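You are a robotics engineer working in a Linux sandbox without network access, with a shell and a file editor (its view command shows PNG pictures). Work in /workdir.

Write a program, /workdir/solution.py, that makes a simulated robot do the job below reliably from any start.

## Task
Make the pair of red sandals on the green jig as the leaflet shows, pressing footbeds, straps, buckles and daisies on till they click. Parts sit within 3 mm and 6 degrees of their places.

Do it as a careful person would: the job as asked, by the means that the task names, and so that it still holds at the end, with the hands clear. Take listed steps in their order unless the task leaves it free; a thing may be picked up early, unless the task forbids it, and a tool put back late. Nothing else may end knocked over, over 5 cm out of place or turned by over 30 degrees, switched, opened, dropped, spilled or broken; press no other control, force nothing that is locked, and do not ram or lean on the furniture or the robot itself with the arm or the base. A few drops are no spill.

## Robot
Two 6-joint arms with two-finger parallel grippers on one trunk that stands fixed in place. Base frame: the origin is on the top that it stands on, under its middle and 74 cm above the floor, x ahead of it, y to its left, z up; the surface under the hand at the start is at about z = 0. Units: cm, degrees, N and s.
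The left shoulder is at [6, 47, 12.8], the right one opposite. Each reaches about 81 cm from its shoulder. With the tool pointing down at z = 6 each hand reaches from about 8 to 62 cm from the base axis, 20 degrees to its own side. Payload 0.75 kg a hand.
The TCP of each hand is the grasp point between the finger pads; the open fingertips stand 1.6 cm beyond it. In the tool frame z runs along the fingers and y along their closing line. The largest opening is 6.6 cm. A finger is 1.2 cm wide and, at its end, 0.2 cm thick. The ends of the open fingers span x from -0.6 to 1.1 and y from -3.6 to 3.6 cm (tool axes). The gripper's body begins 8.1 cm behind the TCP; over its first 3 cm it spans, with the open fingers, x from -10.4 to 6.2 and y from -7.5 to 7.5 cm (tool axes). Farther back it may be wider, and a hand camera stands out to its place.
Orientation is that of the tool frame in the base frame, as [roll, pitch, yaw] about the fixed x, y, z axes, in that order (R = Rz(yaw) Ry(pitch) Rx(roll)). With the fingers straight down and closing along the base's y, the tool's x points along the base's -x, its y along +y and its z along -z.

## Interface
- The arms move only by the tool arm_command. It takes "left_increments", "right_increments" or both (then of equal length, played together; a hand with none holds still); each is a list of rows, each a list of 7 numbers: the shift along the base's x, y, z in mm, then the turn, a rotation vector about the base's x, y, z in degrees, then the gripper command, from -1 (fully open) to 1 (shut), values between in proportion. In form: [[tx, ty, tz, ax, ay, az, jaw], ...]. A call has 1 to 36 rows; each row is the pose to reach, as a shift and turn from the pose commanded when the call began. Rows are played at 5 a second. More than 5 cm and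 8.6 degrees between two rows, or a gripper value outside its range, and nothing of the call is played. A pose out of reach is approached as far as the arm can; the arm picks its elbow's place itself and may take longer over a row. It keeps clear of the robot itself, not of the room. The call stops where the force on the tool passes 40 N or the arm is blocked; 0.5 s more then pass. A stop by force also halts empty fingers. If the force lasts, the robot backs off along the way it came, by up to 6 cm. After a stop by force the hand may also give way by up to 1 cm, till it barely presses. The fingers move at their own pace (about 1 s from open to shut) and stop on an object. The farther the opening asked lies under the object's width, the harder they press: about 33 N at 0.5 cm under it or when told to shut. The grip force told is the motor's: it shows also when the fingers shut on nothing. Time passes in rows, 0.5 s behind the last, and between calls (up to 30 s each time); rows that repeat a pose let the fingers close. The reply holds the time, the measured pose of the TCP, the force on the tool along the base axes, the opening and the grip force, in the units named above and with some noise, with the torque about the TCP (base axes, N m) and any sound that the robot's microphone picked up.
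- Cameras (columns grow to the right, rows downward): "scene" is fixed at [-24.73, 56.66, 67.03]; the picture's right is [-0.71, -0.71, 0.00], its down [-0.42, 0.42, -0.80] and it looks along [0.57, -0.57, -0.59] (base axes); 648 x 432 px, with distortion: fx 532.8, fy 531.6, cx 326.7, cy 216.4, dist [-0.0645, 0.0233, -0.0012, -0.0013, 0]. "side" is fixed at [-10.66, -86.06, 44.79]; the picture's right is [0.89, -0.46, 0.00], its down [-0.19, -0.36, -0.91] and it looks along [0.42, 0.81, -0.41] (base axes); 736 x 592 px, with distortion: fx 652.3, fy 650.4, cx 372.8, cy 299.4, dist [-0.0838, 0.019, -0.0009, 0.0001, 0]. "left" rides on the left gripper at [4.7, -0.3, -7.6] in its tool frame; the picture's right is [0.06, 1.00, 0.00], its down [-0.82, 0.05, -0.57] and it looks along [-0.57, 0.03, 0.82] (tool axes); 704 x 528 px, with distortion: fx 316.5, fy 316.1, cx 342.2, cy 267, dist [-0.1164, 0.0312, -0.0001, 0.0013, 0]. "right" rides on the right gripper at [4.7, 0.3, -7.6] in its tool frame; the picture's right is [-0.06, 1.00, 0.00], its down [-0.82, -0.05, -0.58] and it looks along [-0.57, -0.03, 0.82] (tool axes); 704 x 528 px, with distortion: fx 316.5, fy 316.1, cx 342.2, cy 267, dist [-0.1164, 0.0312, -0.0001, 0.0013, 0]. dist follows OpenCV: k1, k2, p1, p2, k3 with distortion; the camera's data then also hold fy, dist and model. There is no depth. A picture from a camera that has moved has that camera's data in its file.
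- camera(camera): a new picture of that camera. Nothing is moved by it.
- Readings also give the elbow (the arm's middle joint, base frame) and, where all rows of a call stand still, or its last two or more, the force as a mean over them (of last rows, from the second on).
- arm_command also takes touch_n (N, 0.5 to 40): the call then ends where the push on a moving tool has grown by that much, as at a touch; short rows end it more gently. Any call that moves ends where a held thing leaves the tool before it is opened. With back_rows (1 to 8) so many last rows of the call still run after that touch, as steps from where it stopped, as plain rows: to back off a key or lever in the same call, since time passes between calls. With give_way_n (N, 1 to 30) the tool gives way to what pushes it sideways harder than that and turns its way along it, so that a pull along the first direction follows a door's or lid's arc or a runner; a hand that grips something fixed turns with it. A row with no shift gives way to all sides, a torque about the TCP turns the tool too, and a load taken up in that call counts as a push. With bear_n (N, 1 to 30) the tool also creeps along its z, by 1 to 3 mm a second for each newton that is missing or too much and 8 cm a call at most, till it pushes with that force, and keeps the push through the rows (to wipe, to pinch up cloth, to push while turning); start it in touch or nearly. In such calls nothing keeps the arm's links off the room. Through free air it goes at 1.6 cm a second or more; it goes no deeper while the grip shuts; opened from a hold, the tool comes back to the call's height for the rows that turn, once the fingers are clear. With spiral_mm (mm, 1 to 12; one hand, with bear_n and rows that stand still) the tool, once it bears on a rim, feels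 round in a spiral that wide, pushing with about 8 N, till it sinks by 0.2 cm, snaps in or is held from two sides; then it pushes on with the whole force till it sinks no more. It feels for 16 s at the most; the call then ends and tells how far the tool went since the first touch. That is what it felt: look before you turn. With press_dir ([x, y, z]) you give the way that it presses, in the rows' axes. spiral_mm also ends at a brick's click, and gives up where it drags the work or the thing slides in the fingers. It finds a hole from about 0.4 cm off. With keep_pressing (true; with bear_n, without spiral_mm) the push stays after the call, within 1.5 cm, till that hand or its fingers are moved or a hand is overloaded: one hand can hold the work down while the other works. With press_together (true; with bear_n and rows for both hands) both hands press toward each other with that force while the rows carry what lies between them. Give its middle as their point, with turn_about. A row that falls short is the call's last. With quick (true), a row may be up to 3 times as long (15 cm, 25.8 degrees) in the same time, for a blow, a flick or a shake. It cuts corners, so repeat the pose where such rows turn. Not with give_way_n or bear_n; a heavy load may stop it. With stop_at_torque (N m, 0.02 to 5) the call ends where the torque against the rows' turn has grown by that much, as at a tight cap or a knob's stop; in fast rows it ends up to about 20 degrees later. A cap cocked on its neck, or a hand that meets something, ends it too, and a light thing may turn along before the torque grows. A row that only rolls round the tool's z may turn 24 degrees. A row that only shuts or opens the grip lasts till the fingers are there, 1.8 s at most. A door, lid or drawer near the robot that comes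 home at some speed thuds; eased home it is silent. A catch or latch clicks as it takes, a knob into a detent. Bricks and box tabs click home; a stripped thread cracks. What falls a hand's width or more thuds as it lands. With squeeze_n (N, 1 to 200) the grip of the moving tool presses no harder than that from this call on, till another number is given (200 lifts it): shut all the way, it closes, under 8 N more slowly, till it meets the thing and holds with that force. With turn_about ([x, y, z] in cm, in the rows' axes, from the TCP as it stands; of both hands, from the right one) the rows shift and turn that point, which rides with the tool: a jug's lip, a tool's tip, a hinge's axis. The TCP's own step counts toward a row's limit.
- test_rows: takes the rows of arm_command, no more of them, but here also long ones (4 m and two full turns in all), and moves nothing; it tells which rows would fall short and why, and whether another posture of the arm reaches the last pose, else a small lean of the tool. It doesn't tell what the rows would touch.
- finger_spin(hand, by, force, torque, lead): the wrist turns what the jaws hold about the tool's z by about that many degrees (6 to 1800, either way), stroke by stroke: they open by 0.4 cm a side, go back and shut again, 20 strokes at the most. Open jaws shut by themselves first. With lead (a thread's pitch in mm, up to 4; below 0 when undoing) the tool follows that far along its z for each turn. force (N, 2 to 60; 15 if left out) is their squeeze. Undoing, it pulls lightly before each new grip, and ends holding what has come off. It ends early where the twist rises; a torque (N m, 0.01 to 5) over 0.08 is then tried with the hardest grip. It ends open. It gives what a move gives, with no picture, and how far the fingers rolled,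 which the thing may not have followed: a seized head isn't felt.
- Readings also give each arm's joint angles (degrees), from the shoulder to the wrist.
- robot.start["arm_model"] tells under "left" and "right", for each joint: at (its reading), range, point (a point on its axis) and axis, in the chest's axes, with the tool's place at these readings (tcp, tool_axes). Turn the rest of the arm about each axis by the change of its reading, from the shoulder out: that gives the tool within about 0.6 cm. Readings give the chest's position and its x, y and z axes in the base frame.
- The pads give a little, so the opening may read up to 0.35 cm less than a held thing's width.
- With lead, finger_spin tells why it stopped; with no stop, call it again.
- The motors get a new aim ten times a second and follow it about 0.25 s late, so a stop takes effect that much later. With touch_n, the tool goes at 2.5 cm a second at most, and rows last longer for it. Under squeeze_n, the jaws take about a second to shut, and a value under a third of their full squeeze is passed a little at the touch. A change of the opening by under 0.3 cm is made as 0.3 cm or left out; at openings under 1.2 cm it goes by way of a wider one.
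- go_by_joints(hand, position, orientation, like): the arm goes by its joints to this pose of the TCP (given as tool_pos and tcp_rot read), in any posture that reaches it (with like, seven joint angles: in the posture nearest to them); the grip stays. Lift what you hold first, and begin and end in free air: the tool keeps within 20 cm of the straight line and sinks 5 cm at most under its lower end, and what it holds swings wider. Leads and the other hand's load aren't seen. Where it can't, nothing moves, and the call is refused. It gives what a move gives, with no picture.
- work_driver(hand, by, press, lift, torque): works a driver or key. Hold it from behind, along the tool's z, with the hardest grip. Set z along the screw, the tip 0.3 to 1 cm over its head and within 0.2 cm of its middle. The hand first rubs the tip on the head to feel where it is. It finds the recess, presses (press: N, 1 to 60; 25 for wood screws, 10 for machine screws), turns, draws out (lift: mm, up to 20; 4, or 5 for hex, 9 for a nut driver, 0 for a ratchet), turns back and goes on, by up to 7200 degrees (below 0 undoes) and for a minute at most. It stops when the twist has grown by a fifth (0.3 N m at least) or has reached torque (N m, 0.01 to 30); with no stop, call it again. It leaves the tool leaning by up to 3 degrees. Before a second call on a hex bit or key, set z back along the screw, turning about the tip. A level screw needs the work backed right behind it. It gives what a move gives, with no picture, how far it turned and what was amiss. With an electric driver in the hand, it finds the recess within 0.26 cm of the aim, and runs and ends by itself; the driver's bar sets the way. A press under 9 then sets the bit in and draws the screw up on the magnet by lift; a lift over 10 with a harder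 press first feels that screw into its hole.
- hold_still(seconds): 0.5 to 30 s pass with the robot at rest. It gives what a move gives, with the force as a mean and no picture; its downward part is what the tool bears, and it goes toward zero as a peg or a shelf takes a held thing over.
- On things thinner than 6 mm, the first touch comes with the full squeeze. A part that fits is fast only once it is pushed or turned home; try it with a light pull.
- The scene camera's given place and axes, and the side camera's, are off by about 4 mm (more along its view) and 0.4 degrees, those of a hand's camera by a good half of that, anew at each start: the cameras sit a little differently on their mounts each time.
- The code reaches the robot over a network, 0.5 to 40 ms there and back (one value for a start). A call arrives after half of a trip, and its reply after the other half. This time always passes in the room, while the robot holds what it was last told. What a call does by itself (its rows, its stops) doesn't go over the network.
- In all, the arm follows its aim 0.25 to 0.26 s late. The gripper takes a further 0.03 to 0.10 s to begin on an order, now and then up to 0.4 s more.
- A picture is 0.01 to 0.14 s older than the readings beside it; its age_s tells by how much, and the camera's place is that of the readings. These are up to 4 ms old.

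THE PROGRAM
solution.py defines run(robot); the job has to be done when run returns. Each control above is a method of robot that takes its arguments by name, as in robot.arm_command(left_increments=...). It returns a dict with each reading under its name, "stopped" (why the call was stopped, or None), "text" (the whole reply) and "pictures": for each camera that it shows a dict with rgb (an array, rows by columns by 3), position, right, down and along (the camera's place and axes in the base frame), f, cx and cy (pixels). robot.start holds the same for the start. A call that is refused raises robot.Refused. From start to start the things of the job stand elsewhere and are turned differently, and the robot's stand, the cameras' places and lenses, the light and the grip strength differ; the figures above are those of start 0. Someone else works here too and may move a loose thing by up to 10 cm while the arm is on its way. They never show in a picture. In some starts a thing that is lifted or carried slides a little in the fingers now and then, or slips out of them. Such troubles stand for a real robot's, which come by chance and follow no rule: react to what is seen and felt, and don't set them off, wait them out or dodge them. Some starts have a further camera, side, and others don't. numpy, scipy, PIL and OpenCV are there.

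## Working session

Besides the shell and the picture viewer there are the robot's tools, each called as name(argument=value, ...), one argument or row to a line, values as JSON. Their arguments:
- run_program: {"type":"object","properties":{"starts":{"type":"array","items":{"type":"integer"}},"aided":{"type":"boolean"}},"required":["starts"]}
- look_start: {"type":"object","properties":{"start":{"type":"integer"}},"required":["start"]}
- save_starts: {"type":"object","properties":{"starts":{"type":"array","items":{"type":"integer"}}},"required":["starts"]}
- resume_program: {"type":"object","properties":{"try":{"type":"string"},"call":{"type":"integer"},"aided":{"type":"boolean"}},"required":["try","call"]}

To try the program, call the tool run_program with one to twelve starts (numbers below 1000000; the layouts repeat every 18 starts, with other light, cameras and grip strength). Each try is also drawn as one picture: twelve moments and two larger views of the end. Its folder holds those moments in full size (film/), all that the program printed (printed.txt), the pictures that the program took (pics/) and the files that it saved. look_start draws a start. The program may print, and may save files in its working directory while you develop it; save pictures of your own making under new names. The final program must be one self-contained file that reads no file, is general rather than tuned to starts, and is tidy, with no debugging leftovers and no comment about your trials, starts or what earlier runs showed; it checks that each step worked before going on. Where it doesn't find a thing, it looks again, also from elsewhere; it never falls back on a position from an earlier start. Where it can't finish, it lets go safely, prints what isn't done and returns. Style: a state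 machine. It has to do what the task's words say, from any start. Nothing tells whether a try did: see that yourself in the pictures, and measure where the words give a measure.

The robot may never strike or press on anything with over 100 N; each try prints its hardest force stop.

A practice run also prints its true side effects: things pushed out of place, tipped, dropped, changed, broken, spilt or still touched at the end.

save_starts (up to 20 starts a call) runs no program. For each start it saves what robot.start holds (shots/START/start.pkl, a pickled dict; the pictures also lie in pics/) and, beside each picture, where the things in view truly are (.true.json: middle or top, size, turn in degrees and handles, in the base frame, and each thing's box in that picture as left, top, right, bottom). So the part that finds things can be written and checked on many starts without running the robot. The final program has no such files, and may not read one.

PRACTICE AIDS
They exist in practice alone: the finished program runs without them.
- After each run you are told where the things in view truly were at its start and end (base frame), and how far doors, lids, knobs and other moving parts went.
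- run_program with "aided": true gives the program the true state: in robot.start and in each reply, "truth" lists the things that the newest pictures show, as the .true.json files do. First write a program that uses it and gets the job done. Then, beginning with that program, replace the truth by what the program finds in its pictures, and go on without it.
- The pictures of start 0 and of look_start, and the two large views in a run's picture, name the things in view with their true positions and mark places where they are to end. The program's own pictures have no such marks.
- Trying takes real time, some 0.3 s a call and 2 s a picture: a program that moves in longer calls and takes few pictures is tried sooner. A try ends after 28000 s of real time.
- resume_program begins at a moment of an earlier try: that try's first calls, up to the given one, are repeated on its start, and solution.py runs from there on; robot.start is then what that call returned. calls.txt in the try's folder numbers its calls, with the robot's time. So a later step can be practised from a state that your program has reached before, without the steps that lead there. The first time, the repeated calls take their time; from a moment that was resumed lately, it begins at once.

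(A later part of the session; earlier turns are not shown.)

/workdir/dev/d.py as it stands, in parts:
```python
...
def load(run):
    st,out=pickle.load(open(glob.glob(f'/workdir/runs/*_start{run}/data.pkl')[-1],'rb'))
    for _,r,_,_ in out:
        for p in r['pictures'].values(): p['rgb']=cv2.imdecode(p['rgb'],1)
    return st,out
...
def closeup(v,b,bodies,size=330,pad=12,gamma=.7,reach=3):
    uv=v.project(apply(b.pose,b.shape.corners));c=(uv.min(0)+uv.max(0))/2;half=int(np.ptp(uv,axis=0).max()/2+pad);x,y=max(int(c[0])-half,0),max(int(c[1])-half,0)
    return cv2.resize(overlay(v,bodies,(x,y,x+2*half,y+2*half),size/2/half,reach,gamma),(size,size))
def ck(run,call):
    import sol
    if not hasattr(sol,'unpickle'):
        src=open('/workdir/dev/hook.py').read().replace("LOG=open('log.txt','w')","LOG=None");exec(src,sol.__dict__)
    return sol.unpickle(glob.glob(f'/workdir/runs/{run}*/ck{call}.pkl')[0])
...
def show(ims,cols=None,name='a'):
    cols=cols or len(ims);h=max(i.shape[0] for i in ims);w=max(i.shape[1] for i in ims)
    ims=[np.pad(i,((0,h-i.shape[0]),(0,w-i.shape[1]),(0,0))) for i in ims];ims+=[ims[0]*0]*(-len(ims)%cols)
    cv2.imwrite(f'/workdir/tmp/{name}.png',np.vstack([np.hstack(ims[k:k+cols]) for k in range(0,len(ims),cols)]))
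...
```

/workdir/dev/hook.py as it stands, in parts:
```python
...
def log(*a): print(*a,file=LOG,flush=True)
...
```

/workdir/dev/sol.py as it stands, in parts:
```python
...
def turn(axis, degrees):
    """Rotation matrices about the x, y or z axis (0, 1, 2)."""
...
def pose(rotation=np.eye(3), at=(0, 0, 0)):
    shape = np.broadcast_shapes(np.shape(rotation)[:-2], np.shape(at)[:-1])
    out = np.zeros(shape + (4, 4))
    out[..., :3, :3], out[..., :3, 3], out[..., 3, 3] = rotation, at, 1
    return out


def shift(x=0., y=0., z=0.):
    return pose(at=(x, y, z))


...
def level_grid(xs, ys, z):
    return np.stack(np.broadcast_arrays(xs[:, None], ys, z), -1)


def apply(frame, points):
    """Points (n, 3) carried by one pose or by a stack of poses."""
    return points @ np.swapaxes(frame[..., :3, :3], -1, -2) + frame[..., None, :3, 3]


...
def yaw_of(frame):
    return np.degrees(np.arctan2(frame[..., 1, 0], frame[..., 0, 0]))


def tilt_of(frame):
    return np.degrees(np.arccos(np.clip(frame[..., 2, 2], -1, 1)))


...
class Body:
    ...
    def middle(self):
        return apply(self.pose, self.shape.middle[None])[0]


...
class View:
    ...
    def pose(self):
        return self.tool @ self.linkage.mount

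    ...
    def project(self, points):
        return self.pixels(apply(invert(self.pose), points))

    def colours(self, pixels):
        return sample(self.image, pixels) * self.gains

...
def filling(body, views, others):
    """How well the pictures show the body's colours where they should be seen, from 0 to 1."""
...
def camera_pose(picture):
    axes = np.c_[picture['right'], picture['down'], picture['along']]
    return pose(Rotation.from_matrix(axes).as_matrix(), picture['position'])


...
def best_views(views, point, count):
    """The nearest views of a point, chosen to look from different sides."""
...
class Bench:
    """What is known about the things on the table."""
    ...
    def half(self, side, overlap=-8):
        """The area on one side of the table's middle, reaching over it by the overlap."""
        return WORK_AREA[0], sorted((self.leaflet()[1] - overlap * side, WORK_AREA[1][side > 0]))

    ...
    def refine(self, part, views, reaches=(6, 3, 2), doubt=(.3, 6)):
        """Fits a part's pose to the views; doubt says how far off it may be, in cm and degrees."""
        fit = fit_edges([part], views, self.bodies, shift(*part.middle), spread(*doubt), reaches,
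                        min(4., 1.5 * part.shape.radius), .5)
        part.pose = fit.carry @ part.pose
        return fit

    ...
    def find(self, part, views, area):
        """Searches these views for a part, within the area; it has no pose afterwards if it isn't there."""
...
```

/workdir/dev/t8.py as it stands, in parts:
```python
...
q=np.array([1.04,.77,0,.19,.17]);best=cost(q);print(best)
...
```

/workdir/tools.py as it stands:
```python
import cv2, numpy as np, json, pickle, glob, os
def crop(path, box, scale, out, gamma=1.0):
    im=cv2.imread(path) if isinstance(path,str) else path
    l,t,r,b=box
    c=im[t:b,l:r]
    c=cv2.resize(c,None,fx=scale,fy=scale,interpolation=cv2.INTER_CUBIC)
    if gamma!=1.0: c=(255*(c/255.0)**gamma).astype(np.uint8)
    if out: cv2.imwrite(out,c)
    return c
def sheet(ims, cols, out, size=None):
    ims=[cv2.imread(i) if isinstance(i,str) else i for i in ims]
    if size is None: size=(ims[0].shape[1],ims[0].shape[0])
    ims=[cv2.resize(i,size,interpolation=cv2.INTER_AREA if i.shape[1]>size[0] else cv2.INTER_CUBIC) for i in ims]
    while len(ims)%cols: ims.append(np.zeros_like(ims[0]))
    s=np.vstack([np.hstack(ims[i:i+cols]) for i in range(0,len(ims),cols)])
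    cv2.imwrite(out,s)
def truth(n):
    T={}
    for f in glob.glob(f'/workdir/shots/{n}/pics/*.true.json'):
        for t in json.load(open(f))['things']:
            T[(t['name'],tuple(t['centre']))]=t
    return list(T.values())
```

```bash
cd /workdir && cat dev/f3.py dev/d.py dev/t2.py dev/sum.py lg.sh go.py; cat dev/hook.py dev/patch1.py; ls runs | tail -20
```

```text
from d import *
import sol,os
def surveys(pat='*'):
    for f in sorted(glob.glob(f'/workdir/runs/{pat}/cksurvey.pkl')):
        run=f.split('/')[-2];yield run,ck(run,'survey')
def nearest(j,part):
    c=[t for t in j.truths.values() if part.kind.name in t['name'] and 'centre' in t]
    if part.pose is None or not c: return None,9
    t=min(c,key=lambda t:np.linalg.norm(part.middle-t['centre']));return t,np.linalg.norm(part.middle-t['centre'])
if __name__=='__main__':
  for run,j in surveys(sys.argv[1]):
    b=j.bench;out=[];t0=time.time()
    for p in b.parts: p.pose=None
    for p in b.parts:
        V=j.sweeps['left' if p.side>0 else 'right'];f=b.find(p,V,b.half(p.side))
        if not f: out.append(f'{p.name} MISSING');continue
        t,e=nearest(j,p);fl=filling(p,best_views(V,p.middle,5),b.bodies)
        bad=e>1.1 or abs(t['tilt']-min(tilt_of(p.pose),180))>12
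        if bad or p.kind.small or f.share<.6 or fl<.6: out.append(f"{p.name[0]}{p.kind.name[0]} {f.share:.2f}/{fl:.2f}"+(f" BAD e{e:.1f} t{t['tilt']} me {p.middle} t{tilt_of(p.pose):.0f}" if bad else ''))
    print(run[-3:],round(time.time()-t0),'; '.join(out).replace('0.','.'),flush=True)
import sys; sys.path[:0]=['/workdir/dev','/workdir']
from sol import *
from tools import *
import time
np.set_printoptions(precision=2,suppress=True,linewidth=200)
class Stub:
    def __init__(s,start): s.start=start
def load(run):
    st,out=pickle.load(open(glob.glob(f'/workdir/runs/*_start{run}/data.pkl')[-1],'rb'))
    for _,r,_,_ in out:
        for p in r['pictures'].values(): p['rgb']=cv2.imdecode(p['rgb'],1)
    return st,out
def overlay(v,bodies,box=None,scale=1,reach=3,gamma=1.,mask=True):
    box=box or(0,0,*v.image.shape[1::-1]);img=np.clip(v.image*v.gains,0,255).astype(np.uint8)[:,:,::-1].copy()
    if mask: img[v.free==0,0]=np.maximum(img[v.free==0,0],90)
    im=crop(img,box,scale,None,gamma);A=[Aspect(v,b) for b in bodies]
    for a in A:
        P,n,c=a.outline(A,4.)
        if not len(P): continue
        uv=v.pixels(P);o,w=v.find_edges(uv,n,c,reach)
        for p,nn,oo,ww in zip(uv,n,o,w):
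            f=lambda p:tuple((((p-box[:2]+.5)*scale-.5)*16).astype(int))
            if ww>.12: cv2.line(im,f(p),f(p+oo*nn),(0,255,255),1,cv2.LINE_AA,4)
            cv2.circle(im,f(p),14,(0,255,0) if ww>.12 else (255,0,255),-1,cv2.LINE_AA,4)
    return im
def closeup(v,b,bodies,size=330,pad=12,gamma=.7,reach=3):
    uv=v.project(apply(b.pose,b.shape.corners));c=(uv.min(0)+uv.max(0))/2;half=int(np.ptp(uv,axis=0).max()/2+pad);x,y=max(int(c[0])-half,0),max(int(c[1])-half,0)
    return cv2.resize(overlay(v,bodies,(x,y,x+2*half,y+2*half),size/2/half,reach,gamma),(size,size))
def ck(run,call):
    import sol
    if not hasattr(sol,'unpickle'):
        src=open('/workdir/dev/hook.py').read().replace("LOG=open('log.txt','w')","LOG=None");exec(src,sol.__dict__)
    return sol.unpickle(glob.glob(f'/workdir/runs/{run}*/ck{call}.pkl')[0])
def tw(T): t=to_twist(T);return np.r_[t[:3],np.degrees(t[3:])].round(2)
def show(ims,cols=None,name='a'):
    cols=cols or len(ims);h=max(i.shape[0] for i in ims);w=max(i.shape[1] for i in ims)
    ims=[np.pad(i,((0,h-i.shape[0]),(0,w-i.shape[1]),(0,0))) for i in ims];ims+=[ims[0]*0]*(-len(ims)%cols)
    cv2.imwrite(f'/workdir/tmp/{name}.png',np.vstack([np.hstack(ims[k:k+cols]) for k in range(0,len(ims),cols)]))
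import json
def picview(f,hand):
    pic=json.load(open(f+'.json'));pic['rgb']=cv2.imread(f+'.png')[:,:,::-1].copy()
    v=View(pic,hand.linkage,solve_chain(invert(hand.shoulder)@camera_pose(pic)@invert(hand.given_mount)),hand.gains)
    v.hide_fingers(FINGER,hand.opening);return v
from d import *
import os,re
ims=[]
def cks(run): return sorted(int(re.findall(r'ck(\d+)\.pkl',f)[0]) for f in glob.glob(f'/workdir/runs/{run}/ck[0-9]*.pkl'))
def raw(v,b,size=330,pad=8,gamma=.8):
    uv=v.project(apply(b.pose,b.shape.corners));c=(uv.min(0)+uv.max(0))/2;half=int(np.ptp(uv,axis=0).max()/2+pad);x,y=max(int(c[0])-half,0),max(int(c[1])-half,0)
    im=np.clip(v.image*v.gains,0,255)[y:y+2*half,x:x+2*half,::-1]
    return cv2.resize((255*(im/255)**gamma).astype(np.uint8),(size,size),interpolation=cv2.INTER_CUBIC)
if __name__=='__main__':
  for run in('023_start198','023_start202','023_start203'):
    n=0;m=0
    for c in cks(run):
        if c<620 or c>800: continue
        j=ck(run,c)
        if j.part.kind.name!='buckle': continue
        if j.in_hand is not None and n<2 and j.state.__name__ in('seat','set_down'):
            v=j.last_view;ims.append(raw(v,Body(j.part.shape,v.tool@j.in_hand)));n+=1
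        if j.state.__name__=='plan' and m<2:
            ims.append(raw(j.views[m],j.part));m+=1
  show(ims[:12],4)
import re,sys,glob
for d in sorted(glob.glob(f'/workdir/runs/{sys.argv[1]}*/')):
    L=open(d+'log.txt').read().split('\n');print('==',d.split('/')[-2],[l for l in L if l.startswith('end')]);part=None;last=None;tries={}
    for l in L:
        m=re.match(r'\[\d+\] examine (.*)',l)
        if m: part=m[1]
        if l.startswith('   push') and 'outsole' not in part and 'footbed' not in part: tries[part]=tries.get(part,0)+1
        if re.match(r'!!|\s+(>>|MOVED|not in hand|survey missing \[.+\])|Traceback',l):
            k=re.sub(r'\d+','',l)
            if k!=last: print('  ',l.strip()[:150])
            last=k
    t={k:v for k,v in tries.items() if v>1}
    if t: print('   tries',t)
#!/bin/bash
# dev: lg.sh [run] : compact log
d=$(ls -d /workdir/runs/$1*/ | tail -1); grep -v "${2:-settle\|measure_sandal}" $d/log.txt | cut -c1-230 | sed 's/measure_in_hand/inh/; s/  */ /g; s/\[ /[/g; s/\b0\././g'
# dev: go.py key=value ... ; builds solution.py with the hook and dry-runs it up to the first robot call
import sys,json,os,subprocess,runpy,pickle,ast
cfg=json.load(open('/workdir/dev/cfg.json'))
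for k in('from','call','until'): cfg.pop(k,None)
for a in sys.argv[1:]:
    k,v=a.split('=',1)
    try: cfg[k]=v if k=='from' else ast.literal_eval(v)
    except Exception: cfg[k]=v
json.dump(cfg,open('/workdir/dev/cfg.json','w'))
subprocess.run([sys.executable,'build.py','dev/hook.py'],cwd='/workdir')
os.chdir('/workdir/tmp')
class R:
    start=pickle.load(open('/workdir/shots/0/start.pkl','rb'));Refused=KeyError
    def __getattr__(s,k):
        def f(**kw): print('dry run ok:',k);sys.stdout.flush();os._exit(0)
        return f
runpy.run_path('/workdir/solution.py')['run'](R());print(open('log.txt').read())
# development only: logging, checkpoints
import pickle,time,os,glob,re,json,resource
np.set_printoptions(precision=2,suppress=True,linewidth=200)
CFG=json.load(open('/workdir/dev/cfg.json'))
LOG=open('log.txt','w')
def log(*a): print(*a,file=LOG,flush=True)
def tw(T): t=to_twist(T);return np.r_[t[:3],np.degrees(t[3:])].round(2)
class Spy:
    def __init__(s,r,n=0): s.r=r;s.start=r.start;s.Refused=r.Refused;s.n=n;s.truth={};s.t=0;s.seen=[];s.fails=0
    def __getattr__(s,k):
        if k in('r','__getstate__','__setstate__'): raise AttributeError(k)
        f=getattr(s.r,k)
        def g(**kw):
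            r=f(**kw);s.n+=1;s.t=r.get('t',s.t)
            if r.get('truth') and k=='camera': s.seen=r['truth']
            if k in('arm_command','hold_still'):
                if r['stopped'] or r.get('heard','snap')!='snap': log('   >>',s.n,(r['stopped'] or '')[:130],r.get('heard',''))
            if k=='test_rows' and 'fall short' in r['text']:
                s.fails+=1
                if s.fails in CFG.get('fails',[]): log('   test',r['text'][:330].replace('\n',' / '))
            return r
        return g
def unpack(v):
    if 'png' in v: v['image']=cv2.imdecode(v.pop('png'),1);v['free']=cv2.imdecode(v['free'],0)
    return v
def vstate(s):
    if not hasattr(s,'_png'): s._png=cv2.imencode('.jpg',s.image,[cv2.IMWRITE_JPEG_QUALITY,98,cv2.IMWRITE_JPEG_SAMPLING_FACTOR,cv2.IMWRITE_JPEG_SAMPLING_FACTOR_444])[1]
    d={k:v for k,v in s.__dict__.items() if k not in('image','_png')};d['png']=s._png;d['free']=cv2.imencode('.png',s.free)[1];return d
View.__getstate__=vstate;View.__setstate__=lambda s,d:s.__dict__.update(unpack(d))
class Pk(pickle.Pickler):
    def persistent_id(s,o):
        if isinstance(o,Spy): return 'robot'
        if isinstance(o,Kind): return 'kind:'+o.name
        if isinstance(o,type) and o.__name__ in globals() and globals()[o.__name__] is o and o.__module__ not in('builtins','numpy'): return 'cls:'+o.__name__
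def unpickle(path,robot=None):
    class Up(pickle.Unpickler):
        def persistent_load(s,i):
            return robot if i=='robot' else globals()[i[4:]] if i[:4]=='cls:' else [k for k in KINDS if k.name==i[5:]][0]
    j=Up(open(path,'rb')).load()
    for p in j.bench.parts:
        q=Part(p.kind,p.side);p.shape,p.seat=q.shape,q.seat
    return j
def truth_of(spy,part):
    c=[t for t in spy.seen if part.kind.name in t['name'] and 'centre' in t]
    if not c or part.pose is None: return ''
    t=min(c,key=lambda t:np.linalg.norm(part.middle-t['centre']));return f"true {t['centre']} y{t['yaw']} t{t['tilt']} me {part.middle} y{yaw_of(part.pose):.0f} t{tilt_of(part.pose):.0f}"
def wrap(cls,name,show):
    f=getattr(cls,name)
    def g(s,*a,**k):
        r=f(s,*a,**k);m=show(s,r,*a,**k)
        if m is not None: log('  ',name,m)
        return r
    setattr(cls,name,g)
def run(robot):
    spy=Spy(robot,CFG.get('call',0))
    job=unpickle(glob.glob(f"/workdir/runs/{CFG['from']}*/ck{CFG['call']}.pkl")[0],spy) if CFG.get('from') else Job(spy)
    job.spy=spy;globals()['JOB']=job
    if CFG.get('patch'): exec(open(CFG['patch']).read(),globals())
    def traced(name):
        f=getattr(Job,name)
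        def g(s):
            if name in CFG.get('ck',[]): Pk(open(f'ck{spy.n}.pkl','wb')).dump(s)
            if name=='examine' and CFG.get('until') and s.part.name==CFG['until']: return None
            if name in CFG['states']: log(f'[{spy.n}]',name,s.part.name if s.part else '')
            try: return f(s)
            except Exception as e:
                log(f'!! [{spy.n}] {name} {s.part and s.part.name}: {type(e).__name__} {str(e)[:100]}')
                if not os.path.exists(f'ck{spy.n}.pkl'): Pk(open(f'ckfail{spy.n}.pkl','wb')).dump(s)
                raise
        g.__name__=name;setattr(Job,name,g)
    for name in 'survey choose examine search_near search plan approach pick carry set_down seat press inspect recover lay_down finish give_up'.split(): traced(name)
    job.state=getattr(job,job.state.__name__)
    try: job.run()
    except BaseException:
        import traceback;log(traceback.format_exc()[-700:]);Pk(open('ckcrash.pkl','wb')).dump(job)
    log('end',spy.n,spy.t,'cpu',round(time.process_time()),'MB',resource.getrusage(0).ru_maxrss//1024,'missing',[p.name for p in job.bench.parts if p.on_jig is None])
def fe(*a,f=fit_edges,**k):
    r=f(*a,**k);JOB.fits=(getattr(JOB,'fits',[])+[r])[-20:];JOB.nfit=getattr(JOB,'nfit',0)+1;return r
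fit_edges=fe
def fih(b,part,shape,view,f=Bench.find_in_hand):
    n=getattr(JOB,'nfit',0);r=f(b,part,shape,view);n=JOB.nfit-n;JOB.last_view=view
    JOB.load=f"{JOB.fits[-n].share:.2f}"+(f"/{max(x.share for x in JOB.fits[-n:]):.2f}" if n>1 else '')
    if r is None: log('   not in hand',JOB.load)
    return r
Bench.find_in_hand=fih
def rf(b,part,views,*a,f=Bench.refine,**k):
    p=part.pose;r=f(b,part,views,*a,**k);JOB.refined=(getattr(JOB,'refined',[])+[(r.share,r.count,tw(invert(p)@part.pose))])[-4:];return r
Bench.refine=rf
wrap(Job,'measure_load',lambda s,r:f"{s.load} {tw(s.in_hand@s.step.grasp.tool)} o{s.hand.opening}")
def lk(s,r):
    s.recent=(getattr(s,'recent',[])+[r])[-3:]
    known=s.__dict__.setdefault('known',{})
    for t in s.spy.seen:
        c=t.get('centre') or t.get('top')
        if c is None: continue
        old=known.setdefault(t['name'],[])
        if not old or min(np.linalg.norm(np.subtract(o,c)) for o in old)>.45:
            if old and not(s.part and s.part.kind.name.split()[0] in t['name']) and (len(old)>1 or t['name'] not in('buckle','daisy button','heel strap')): log('   MOVED',s.spy.n,t['name'],old[-1],c)
            old.append(c)
wrap(Job,'look',lk)
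wrap(Job,'examine',lambda s,r:r and f"{fit_edges([s.part],s.views,s.bench.bodies,s.part.pose,spread(.01,.01),(2,),bloom=.5).share:.2f} f{filling(s.part,s.views,s.bench.bodies):.2f} "+truth_of(s.spy,s.part))
wrap(Job,'inspect',lambda s,r:r and f"{s.refined[-1][0]:.2f} {s.refined[-1][2]} sandal {tw(shift(*-FOOTPRINT*(s.part.side,1,1))@s.bench.sandal(s.part.side)[0].on_jig)[[0,1,5]]} "+truth_of(s.spy,s.part))
wrap(Job,'choose_step',lambda s,r,p:r and f"{s.step.hand.name} w{s.step.grasp.width} tilt {180-tilt_of(s.part.pose@s.step.grasp.tool):.0f}>{180-tilt_of(s.step.goal@s.step.grasp.tool):.0f} {s.step.seats or s.step.goal[:3,3]}")
def push(h,contact,force,f=Hand.push):
    if force<=PRESSES[0]: h.trace=[(h.tool-contact)[:3,3].round(2)]
    f(h,contact,force);h.trace.append(f"{force:.0f}:{h.force[2]:.0f}/{(h.tool-contact)[2,3]:.2f}")
    if force==2: log('   push',*h.trace)
Hand.push=push
def pus(s,contact,high,f=Job.press_until_snap):
    f(s,contact,high);h=s.hand;log('   push',*h.trace,(h.tool-contact)[:2,3].round(2),'SNAP' if h.snapped else '-')
Job.press_until_snap=pus
wrap(Job,'holds_fast',lambda s,r:r or None)
def sweep(s,hand,take,f=Job.sweep):
    def t():
        v=take();s.__dict__.setdefault('truths',{}).update({(x['name'],str(x.get('centre'))):x for x in s.spy.seen});return v
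    r=f(s,hand,t)
    if s.part is None: s.__dict__.setdefault('sweeps',{})[hand.name]=r
    return r
Job.sweep=sweep
def sv(s,r):
    Pk(open('cksurvey.pkl','wb')).dump(s);del s.sweeps
    return 'missing '+str([p.name for p in s.bench.parts if p.pose is None])
wrap(Job,'survey',sv)
019_start184
019_start185
019_start188
019_start190
023_start198
023_start199
023_start200
023_start201
023_start202
023_start203
024_start198
025_start204
025_start205
025_start206
025_start207
025_start208
025_start209
```

```bash
cd /workdir; cat build.py; cd dev && timeout 570 python f3.py '025*204'; cd ..; ./lg.sh 025_start204 | head -40
```

```text
import glob,sys
def text(extra=(),upto=None):
    files=sorted(glob.glob('/workdir/src/*.py'))
    return '\n\n\n'.join(open(f).read().strip('\n') for f in files+list(extra))+'\n'
if __name__=='__main__':
    open('/workdir/dev/sol.py','w').write(text())
    open('/workdir/solution.py','w').write(text(sys.argv[1:]))
204 73 left outsole MISSING; ro .64/.51; left footbed MISSING; lt .57/.94; lb .96/.80; rb .98/.83; ld .81/.51; rd .81/.46
 survey missing ['left outsole', 'left footbed']
!! [154] search left outsole: Setback it is not found
!! [230] search left outsole: Setback it is not found
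[268] examine left outsole
 examine .83 f0.93 true [40.0, 12.1, 2.3] y-93.0 t0 me [40.06 12.35 2.77] y-94 t5
 choose_step left w5.6 tilt 5>0 True
 measure_load .93 [-.1 .01 .1 .25 -.6 -.05] o5.57
 measure_load .91 [-.07 .01 .11 .28 -.72 -.06] o5.57
 measure_load .96 [-.08 -.01 .12 -.28 -.74 -.08] o5.57
 push [-.1 .07 -.03] 2:10/-.05
!! [310] inspect left outsole: Setback it does not sit in its place
[310] examine left outsole
 examine .45 f0.65 true [35.7, .4, 2.6] y-90.0 t0 me [35.73 .69 3.2 ] y-90 t0
 choose_step left w5.6 tilt 0>0 True
 measure_load .92 [-.12 . -.03 .48 -.76 .56] o5.59
 measure_load .92 [-.12 -. -.03 .42 -.76 .55] o5.59
 measure_load .96 [-.13 -.02 -.02 -.08 -.81 .53] o5.59
 push [-.06 .03 .1 ] 2:5/-.01
!! [354] inspect left outsole: Setback it does not sit in its place
[354] examine left outsole
 examine .70 f0.86 true [35.7, .5, 2.6] y-90.0 t0 me [35.71 .77 2.63] y-90 t0
 choose_step left w5.6 tilt 0>0 True
 measure_load .90 [.04 . -.1 .24 -.21 .09] o5.52
 measure_load .89 [.04 .01 -.1 .32 -.21 .09] o5.52
 measure_load .95 [.03 -.02 -.1 -.21 -.27 .07] o5.52
 push [.05 .02 .04] 2:7/.02
 inspect .75 [.01 .05 .2 -.28 .3 .29] sandal [.03 .12 .23] true [35.8, .4, 2.6] y-90.0 t0 me [35.89 .7 2.53] y-90 t0
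[395] examine right outsole
 examine .75 f0.77 true [40.2, -24.0, 2.3] y-90.0 t0 me [40.41 -23.9 2.29] y-90 t0
 choose_step right w5.6 tilt 0>0 True
 measure_load .95 [-.01 .02 -.02 .35 -.08 .13] o5.52
 measure_load .89 [.03 .02 -.02 .26 -.07 .09] o5.52
 measure_load .96 [. .02 -.02 .45 -.06 .1 ] o5.52
 push [-.03 -.08 .07] 2:7/.06
 inspect .79 [-.02 -.05 .1 .42 .08 .06] sandal [-.03 .04 .28] true [35.7, -10.4, 2.6] y-90.0 t0 me [35.83 -10.26 2.53] y-90 t0
!! [509] search left footbed: Setback it is not found
!! [585] search left footbed: Setback it is not found
!! [661] search left footbed: Setback it is not found
!! [737] search left footbed: Setback it is not found
!! [813] search left footbed: Setback it is not found
```

```bash
cd /workdir/dev && cat > t3.py <<'E'
from t2 import *
j=ck('025_start204','survey');b=j.bench
print([(t['name'],t['centre'],t['yaw']) for t in j.truths.values() if 'centre' in t and ('outsole' in t['name'] or 'footbed' in t['name'])])
V=j.sweeps['left'];print(j.hands[0].gains,j.hands[1].gains)
ims=[]
for name in('outsole','footbed'):
    p=[p for p in b.parts if p.name=='left '+name][0]
    t=[t for t in j.truths.values() if name in t['name'] and 'centre' in t and t['centre'][1]>0][0]
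    p.pose=shift(*t['centre'])@shift(0,.25,0)@pose(turn(2,t['yaw']))@shift(*-p.shape.middle)
    near=best_views(V,p.middle,5)
    f=b.refine(p,near,(12,8,5,3,2),(.5,12));print(name,f.share,filling(p,near,[x for x in b.bodies if x is not p]),p.middle,tilt_of(p.pose))
    for v in near[:3]: ims.append(closeup(v,p,b.bodies,400,gamma=1))
    for v in near:
        uv=v.project(apply(p.pose,np.array([[0,0,.91 if name=='outsole' else 1.75],[1,-2,.91 if name=='outsole' else 1.75]])));c=v.colours(uv[None])[0];l=np.log((c+6)/186);print(c.round(),np.c_[l[:,1],l[:,0]-l[:,1],l[:,2]-l[:,1]].round(2).tolist())
show(ims,3)
E
python t3.py
```

```text
[('left child outsole', [40.0, 12.1, 2.3], -93.0), ('right child outsole', [40.2, -24.0, 2.3], -90.0), ('left child footbed', [39.2, 24.6, 2.4], -92.0), ('right child footbed', [39.0, -33.0, 2.4], 101.0)]
[0.79 0.75 0.77] [0.74 0.72 0.75]
outsole 0.38956691620746703 0.4100627442699318 [40.07 12.24  2.59] 6.466024396573112
[[202. 190. 191.]
 [202. 190. 197.]] [[0.05000000074505806, 0.05999999865889549, 0.0], [0.05000000074505806, 0.05999999865889549, 0.029999999329447746]]
[[202. 190. 197.]
 [201. 190. 195.]] [[0.05000000074505806, 0.05999999865889549, 0.029999999329447746], [0.05000000074505806, 0.05000000074505806, 0.029999999329447746]]
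[[200. 187. 168.]
 [193. 181. 164.]] [[0.03999999910593033, 0.05999999865889549, -0.10999999940395355], [0.0, 0.07000000029802322, -0.10000000149011612]]
[[201. 190. 182.]
 [202. 190. 188.]] [[0.05000000074505806, 0.05999999865889549, -0.03999999910593033], [0.05000000074505806, 0.05999999865889549, -0.009999999776482582]]
[[202. 190. 185.]
 [202. 190. 189.]] [[0.05000000074505806, 0.05999999865889549, -0.029999999329447746], [0.05000000074505806, 0.05999999865889549, -0.009999999776482582]]
footbed 0.8815911039618978 0.9332170076277155 [39.21 24.97  2.5 ] 0.9950340435187565
[[145. 119.  89.]
 [144. 117.  87.]] [[-0.4000000059604645, 0.1899999976158142, -0.27000001072883606], [-0.4099999964237213, 0.20000000298023224, -0.2800000011920929]]
[[180. 155. 133.]
 [177. 149. 125.]] [[-0.15000000596046448, 0.15000000596046448, -0.15000000596046448], [-0.18000000715255737, 0.1599999964237213, -0.17000000178813934]]
[[182. 152. 127.]
 [  4.   6.   5.]] [[-0.1599999964237213, 0.17000000178813934, -0.17000000178813934], [-2.740000009536743, -0.18000000715255737, -0.11999999731779099]]
[[163. 137. 114.]
 [147. 125. 104.]] [[-0.27000001072883606, 0.17000000178813934, -0.18000000715255737], [-0.3499999940395355, 0.1599999964237213, -0.18000000715255737]]
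[[186. 161. 138.]
 [198. 179. 161.]] [[-0.10999999940395355, 0.14000000059604645, -0.15000000596046448], [-0.009999999776482582, 0.10000000149011612, -0.10000000149011612]]
```

View /workdir/tmp/a.png

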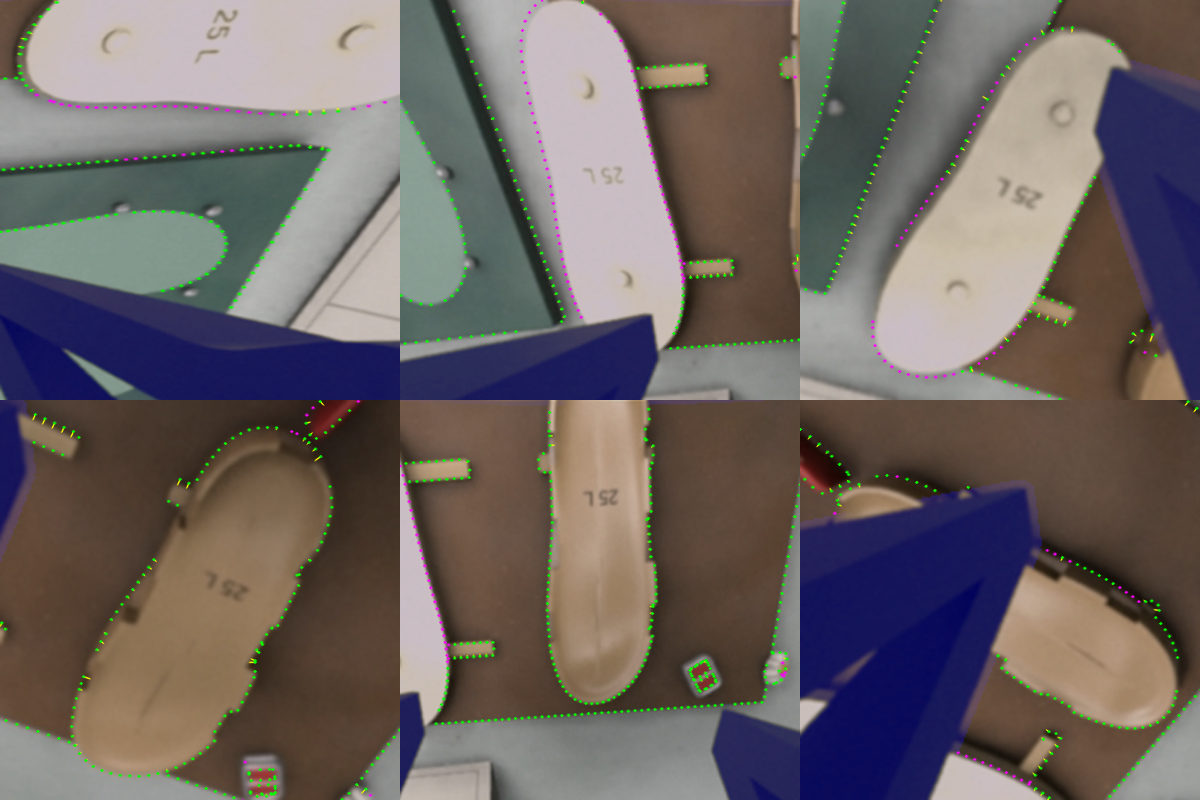

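```bash
cd /workdir && ls shots | tr '\n' ' '; ls shots/0 shots/0/pics; cat > dev/t4.py <<'E'
from d import *
import os
rows=[]
for d in sorted(os.listdir('/workdir/shots'),key=int):
    st=pickle.load(open(f'/workdir/shots/{d}/start.pkl','rb'));o=[]
    for h,s in(('left',1),('right',-1)):
        p=st['pictures'][h];T=camera_pose(p);g=level_grid(np.arange(8,22,.5),np.arange(-25,25,.5),0).reshape(-1,3);c=apply(invert(T),g);uv=c[:,:2]/c[:,2:]*p['f']+(p['cx'],p['cy'])
        ok=(c[:,2]>0)&(uv[:,0]>0)&(uv[:,0]<700)&(uv[:,1]>0)&(uv[:,1]<520);rgb=p['rgb'][uv[ok,1].astype(int),uv[ok,0].astype(int)];rgb=rgb[rgb.min(1)>.5*np.percentile(rgb,90)]
        o.append(np.median(rgb,0).astype(int))
    rows.append((o[0].max(),d,o))
for r in sorted(rows,key=lambda r:r[0]): print(r[1],*r[2],end=' | ')
E
cd dev && python t4.py
```

```text
0 1 10 1018 11 12 13 14 15 16 17 18 19 2 20 3 30 32 4 5 5000 6 7 8 9 shots/0:
pics
start.pkl

shots/0/pics:
000_left.json
000_left.png
000_left.true.json
000_right.json
000_right.png
000_right.true.json
000_scene.json
000_scene.png
000_scene.true.json
000_side.json
000_side.png
000_side.true.jsonTraceback (most recent call last):
  File "/workdir/dev/t4.py", line 8, in <module>
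    ok=(c[:,2]>0)&(uv[:,0]>0)&(uv[:,0]<700)&(uv[:,1]>0)&(uv[:,1]<520);rgb=p['rgb'][uv[ok,1].astype(int),uv[ok,0].astype(int)];rgb=rgb[rgb.min(1)>.5*np.percentile(rgb,90)]
                                                                                                                                                    ~~~~~~~~~~~~~^^^^^^^^
    return _quantile_unchecked(
        a, q, axis, out, overwrite_input, method, keepdims, weights)
    return _ureduce(a,
                    func=_quantile_ureduce_func,
    ...<5 lines>...
                    overwrite_input=overwrite_input,
                    method=method)
    r = func(a, **kwargs)
    result = _quantile(arr,
                       quantiles=q,
    ...<2 lines>...
                       out=out,
                       weights=wgt)
    previous = arr[previous_indexes]
               ~~~^^^^^^^^^^^^^^^^^^
IndexError: index 0 is out of bounds for axis 0 with size 0
```

save_starts(
  starts=[300,301,302,303,304,305,306,307,308,309,310,311,312,313,314,315,316,317,318,319],
)

```text
shots/300: start.pkl, pics/000_scene.true.json, pics/000_right.true.json, pics/000_left.true.json, pics/000_side.true.json
shots/301: start.pkl, pics/000_scene.true.json, pics/000_right.true.json, pics/000_left.true.json, pics/000_side.true.json
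shots/302: start.pkl, pics/000_scene.true.json, pics/000_right.true.json, pics/000_left.true.json, pics/000_side.true.json
shots/303: start.pkl, pics/000_scene.true.json, pics/000_right.true.json, pics/000_left.true.json, pics/000_side.true.json
shots/304: start.pkl, pics/000_scene.true.json, pics/000_right.true.json, pics/000_left.true.json, pics/000_side.true.json
shots/305: start.pkl, pics/000_scene.true.json, pics/000_right.true.json, pics/000_left.true.json, pics/000_side.true.json
shots/306: start.pkl, pics/000_scene.true.json, pics/000_right.true.json, pics/000_left.true.json, pics/000_side.true.json
shots/307: start.pkl, pics/000_scene.true.json, pics/000_right.true.json, pics/000_left.true.json, pics/000_side.true.json
shots/308: start.pkl, pics/000_scene.true.json, pics/000_right.true.json, pics/000_left.true.json, pics/000_side.true.json
shots/309: start.pkl, pics/000_scene.true.json, pics/000_right.true.json, pics/000_left.true.json, pics/000_side.true.json
shots/310: start.pkl, pics/000_scene.true.json, pics/000_right.true.json, pics/000_left.true.json, pics/000_side.true.json
shots/311: start.pkl, pics/000_scene.true.json, pics/000_right.true.json, pics/000_left.true.json, pics/000_side.true.json
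shots/312: start.pkl, pics/000_scene.true.json, pics/000_right.true.json, pics/000_left.true.json, pics/000_side.true.json
shots/313: start.pkl, pics/000_scene.true.json, pics/000_right.true.json, pics/000_left.true.json, pics/000_side.true.json
shots/314: start.pkl, pics/000_scene.true.json, pics/000_right.true.json, pics/000_left.true.json, pics/000_side.true.json
shots/315: start.pkl, pics/000_scene.true.json, pics/000_right.true.json, pics/000_left.true.json, pics/000_side.true.json
shots/316: start.pkl, pics/000_scene.true.json, pics/000_right.true.json, pics/000_left.true.json, pics/000_side.true.json
shots/317: start.pkl, pics/000_scene.true.json, pics/000_right.true.json, pics/000_left.true.json, pics/000_side.true.json
shots/318: start.pkl, pics/000_scene.true.json, pics/000_right.true.json, pics/000_left.true.json, pics/000_side.true.json
shots/319: start.pkl, pics/000_scene.true.json, pics/000_right.true.json, pics/000_left.true.json, pics/000_side.true.json
```

```bash
cd /workdir/dev && cat > t4.py <<'E'
from d import *
import os
rows=[]
for d in sorted(os.listdir('/workdir/shots'),key=int):
    st=pickle.load(open(f'/workdir/shots/{d}/start.pkl','rb'))
    for h in('left','right'):
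        im=st['pictures'][h]['rgb'];rows.append((np.percentile(im.min(2),80),(im.min(2)>248).mean(),d,h,im))
rows.sort(key=lambda r:r[0])
print([(int(r[0]),round(r[1],2)) for r in rows])
ims=[]
for r in rows[:6]+rows[-6:]:
    im=cv2.resize(r[4][:,:,::-1],(352,264),interpolation=cv2.INTER_AREA);cv2.putText(im,r[2]+r[3],(5,20),0,.6,(0,0,255),2);ims.append(im)
show(ims,4)
E
python t4.py | sed 's/np.float64//g; s/[()]//g'
```

```text
[110, 0.0, 116, 0.0, 126, 0.0, 129, 0.0, 130, 0.0, 130, 0.0, 131, 0.0, 134, 0.0, 137, 0.0, 137, 0.0, 137, 0.0, 138, 0.0, 139, 0.0, 139, 0.0, 140, 0.0, 140, 0.0, 140, 0.0, 142, 0.0, 142, 0.0, 144, 0.0, 144, 0.0, 144, 0.0, 145, 0.0, 145, 0.0, 146, 0.0, 146, 0.0, 146, 0.0, 147, 0.0, 147, 0.0, 147, 0.0, 148, 0.0, 148, 0.0, 150, 0.0, 150, 0.0, 150, 0.0, 151, 0.0, 152, 0.0, 153, 0.0, 153, 0.0, 153, 0.0, 155, 0.0, 156, 0.0, 157, 0.0, 158, 0.0, 158, 0.0, 158, 0.0, 158, 0.0, 159, 0.0, 159, 0.0, 160, 0.0, 160, 0.0, 161, 0.0, 161, 0.0, 162, 0.0, 162, 0.0, 163, 0.0, 163, 0.0, 163, 0.0, 163, 0.0, 165, 0.0, 165, 0.0, 165, 0.0, 166, 0.0, 166, 0.0, 166, 0.0, 167, 0.0, 167, 0.0, 168, 0.0, 168, 0.0, 169, 0.0, 174, 0.0, 174, 0.0, 175, 0.0, 176, 0.0, 176, 0.0, 177, 0.0, 178, 0.0, 178, 0.0, 183, 0.0, 183, 0.0, 184, 0.0, 184, 0.0, 185, 0.0, 185, 0.0, 187, 0.01, 187, 0.0, 188, 0.0, 189, 0.0, 195, 0.01, 210, 0.04]
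```

View /workdir/tmp/a.png

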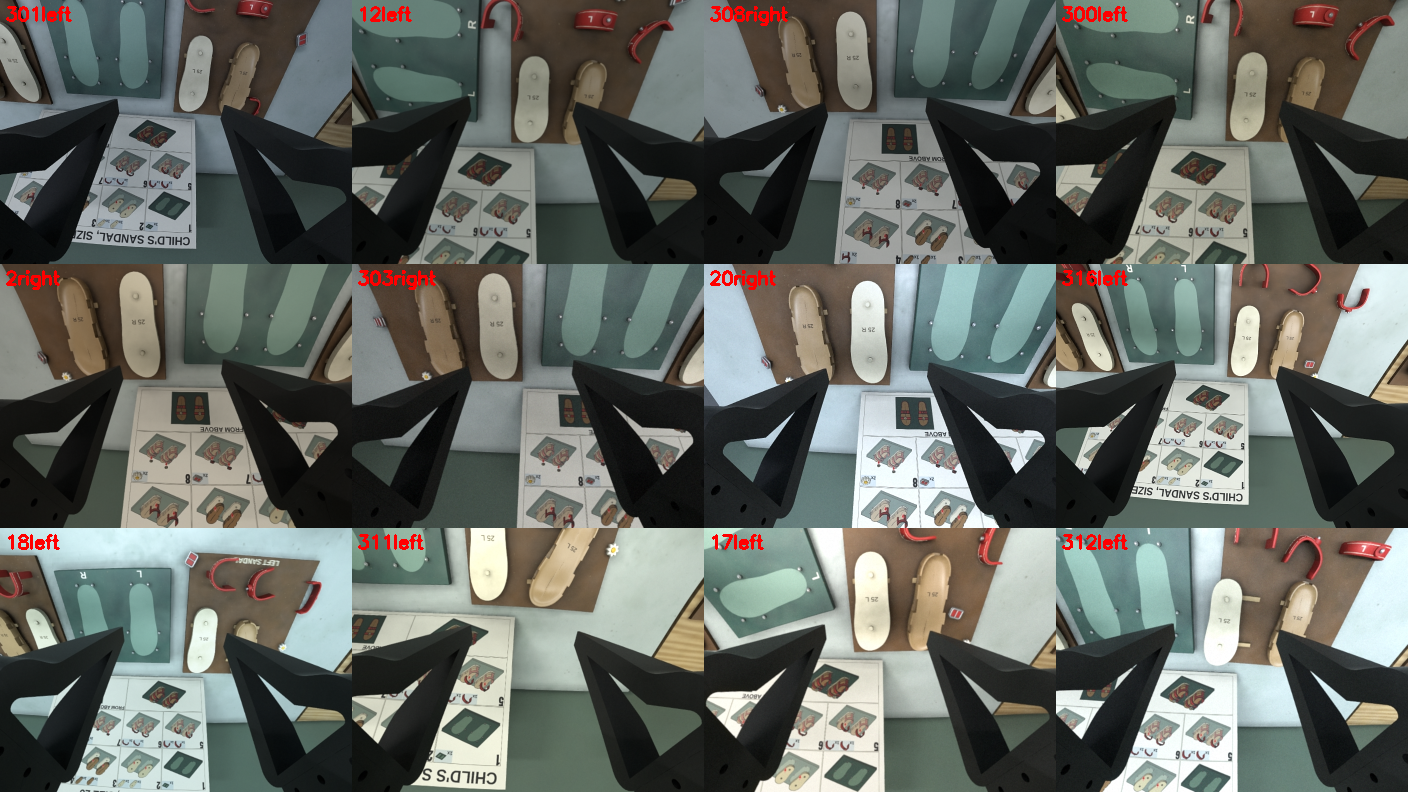

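```bash
cd /workdir/dev && cat > t5.py <<'E'
from t2 import *
import sol
j=ck(sys.argv[1],'survey');b=j.bench
p=[p for p in b.parts if p.name==sys.argv[2]][0];V=j.sweeps['left' if p.side>0 else 'right']
print([(t['name'],t['centre'],t['yaw'],t['tilt']) for t in j.truths.values() if 'centre' in t and p.kind.name in t['name']])
s0,g0,r0=sol.seeds,sol.guesses,Bench.refine
def s1(*a):
    r=s0(*a);print('seeds',np.round(r,1).tolist());return r
def g1(*a):
    r=g0(*a);print(' guess',a[2],a[3],[(round(s,1),apply(T,p.shape.middle[None])[0].round(1).tolist(),round(yaw_of(T))) for s,T in r[:3]]);return r
def r1(b,part,near,*a):
    r=r0(b,part,near,*a);print('  fit',part.middle,round(yaw_of(part.pose)),round(tilt_of(part.pose)),round(r.share,2),round(filling(part,near,[x for x in b.bodies if x is not part]),2));return r
sol.seeds,sol.guesses,Bench.refine=s1,g1,r1
p.pose=None
b.find(p,V,b.half(p.side))
print([(q.name,q.middle) for q in b.parts if q.pose is not None and q.side==p.side])
E
python t5.py 025_start204 'left footbed' | sed 's/np.float64//g'
```

```text
[('left child footbed', [39.2, 24.6, 2.4], -92.0, 0), ('right child footbed', [39.0, -33.0, 2.4], 101.0, 0)]
seeds [[40.0, 24.8], [52.0, 54.8], [26.0, 54.8], [47.0, 21.8], [18.0, 54.8], [44.0, 54.8], [32.0, 24.8], [40.0, 16.8]]
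 guess [40.   24.78] [0.8 1.5] [((35.0), [39.4, 24.8, 2.4], -96), ((32.4), [39.4, 24.8, 2.4], 84), ((8.6), [38.3, 23.7, 2.4], -60)]
 guess [52.   54.78] [0.] [((68.5), [57.6, 59.8, 0.9], -84), ((66.6), [57.6, 59.8, 0.9], 84), ((56.0), [57.0, 60.4, 0.9], 120)]
 guess [26.   54.78] [0.] [((37.9), [20.4, 59.2, 0.9], -84), ((35.8), [20.4, 59.2, 0.9], 84), ((21.3), [24.9, 60.4, 0.9], 120)]
 guess [47.   21.78] [0.  0.8] [((21.7), [41.4, 24.6, 0.9], 84), ((20.9), [41.4, 24.6, 0.9], -96), ((6.0), [41.4, 23.5, 0.9], -60)]
 guess [18.   54.78] [0.  0.9] [((41.2), [19.7, 58.7, 1.8], -84), ((39.2), [19.7, 58.7, 1.8], 84), ((23.3), [23.6, 60.4, 1.8], 120)]
 guess [44.   54.78] [0.] [((66.0), [49.6, 59.2, 0.9], -84), ((60.4), [49.6, 59.8, 0.9], 96), ((41.5), [49.6, 60.4, 0.9], 60)]
 guess [32.   24.78] [0.8 1.7] [((13.7), [37.6, 25.3, 2.6], -96), ((9.4), [37.6, 25.3, 1.7], 84)]
 guess [40.   16.78] [0.8 1.5] []
  fit [57.5  60.07  1.09] -86 6 0.4 0.94
  fit [57.56 60.17  0.94] 82 5 0.38 0.94
  fit [49.55 60.01  0.92] -86 1 0.49 0.8
  fit [49.34 60.18  0.88] 86 1 0.39 0.71
  fit [56.97 60.46  1.14] 109 8 0.18 0.94
  fit [57.39 60.55  0.84] -108 2 0.14 0.92
  fit [56.34 60.47  0.88] -54 1 0.09 0.85
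  fit [57.58 60.3   0.86] 50 3 0.09 0.86
  fit [49.57 60.51  0.93] 69 3 0.12 0.68
  fit [19.84 59.03  1.91] -88 3 0.16 0.35
  fit [49.65 60.62  1.08] -111 7 0.18 0.71
  fit [19.77 59.3   1.98] 88 5 0.21 0.3
  fit [20.32 59.6   1.07] -89 3 0.22 0.34
  fit [49.45 60.34  0.74] -49 2 0.11 0.66
[('left heel strap', array([24.79, 15.82,  3.13])), ('left instep strap', array([27.09, 24.29,  1.94])), ('left toe strap', array([25.73, 33.13,  2.97])), ('left buckle', array([46.95, 31.42,  1.3 ])), ('left daisy', array([47.06, 36.45,  1.06]))]
```

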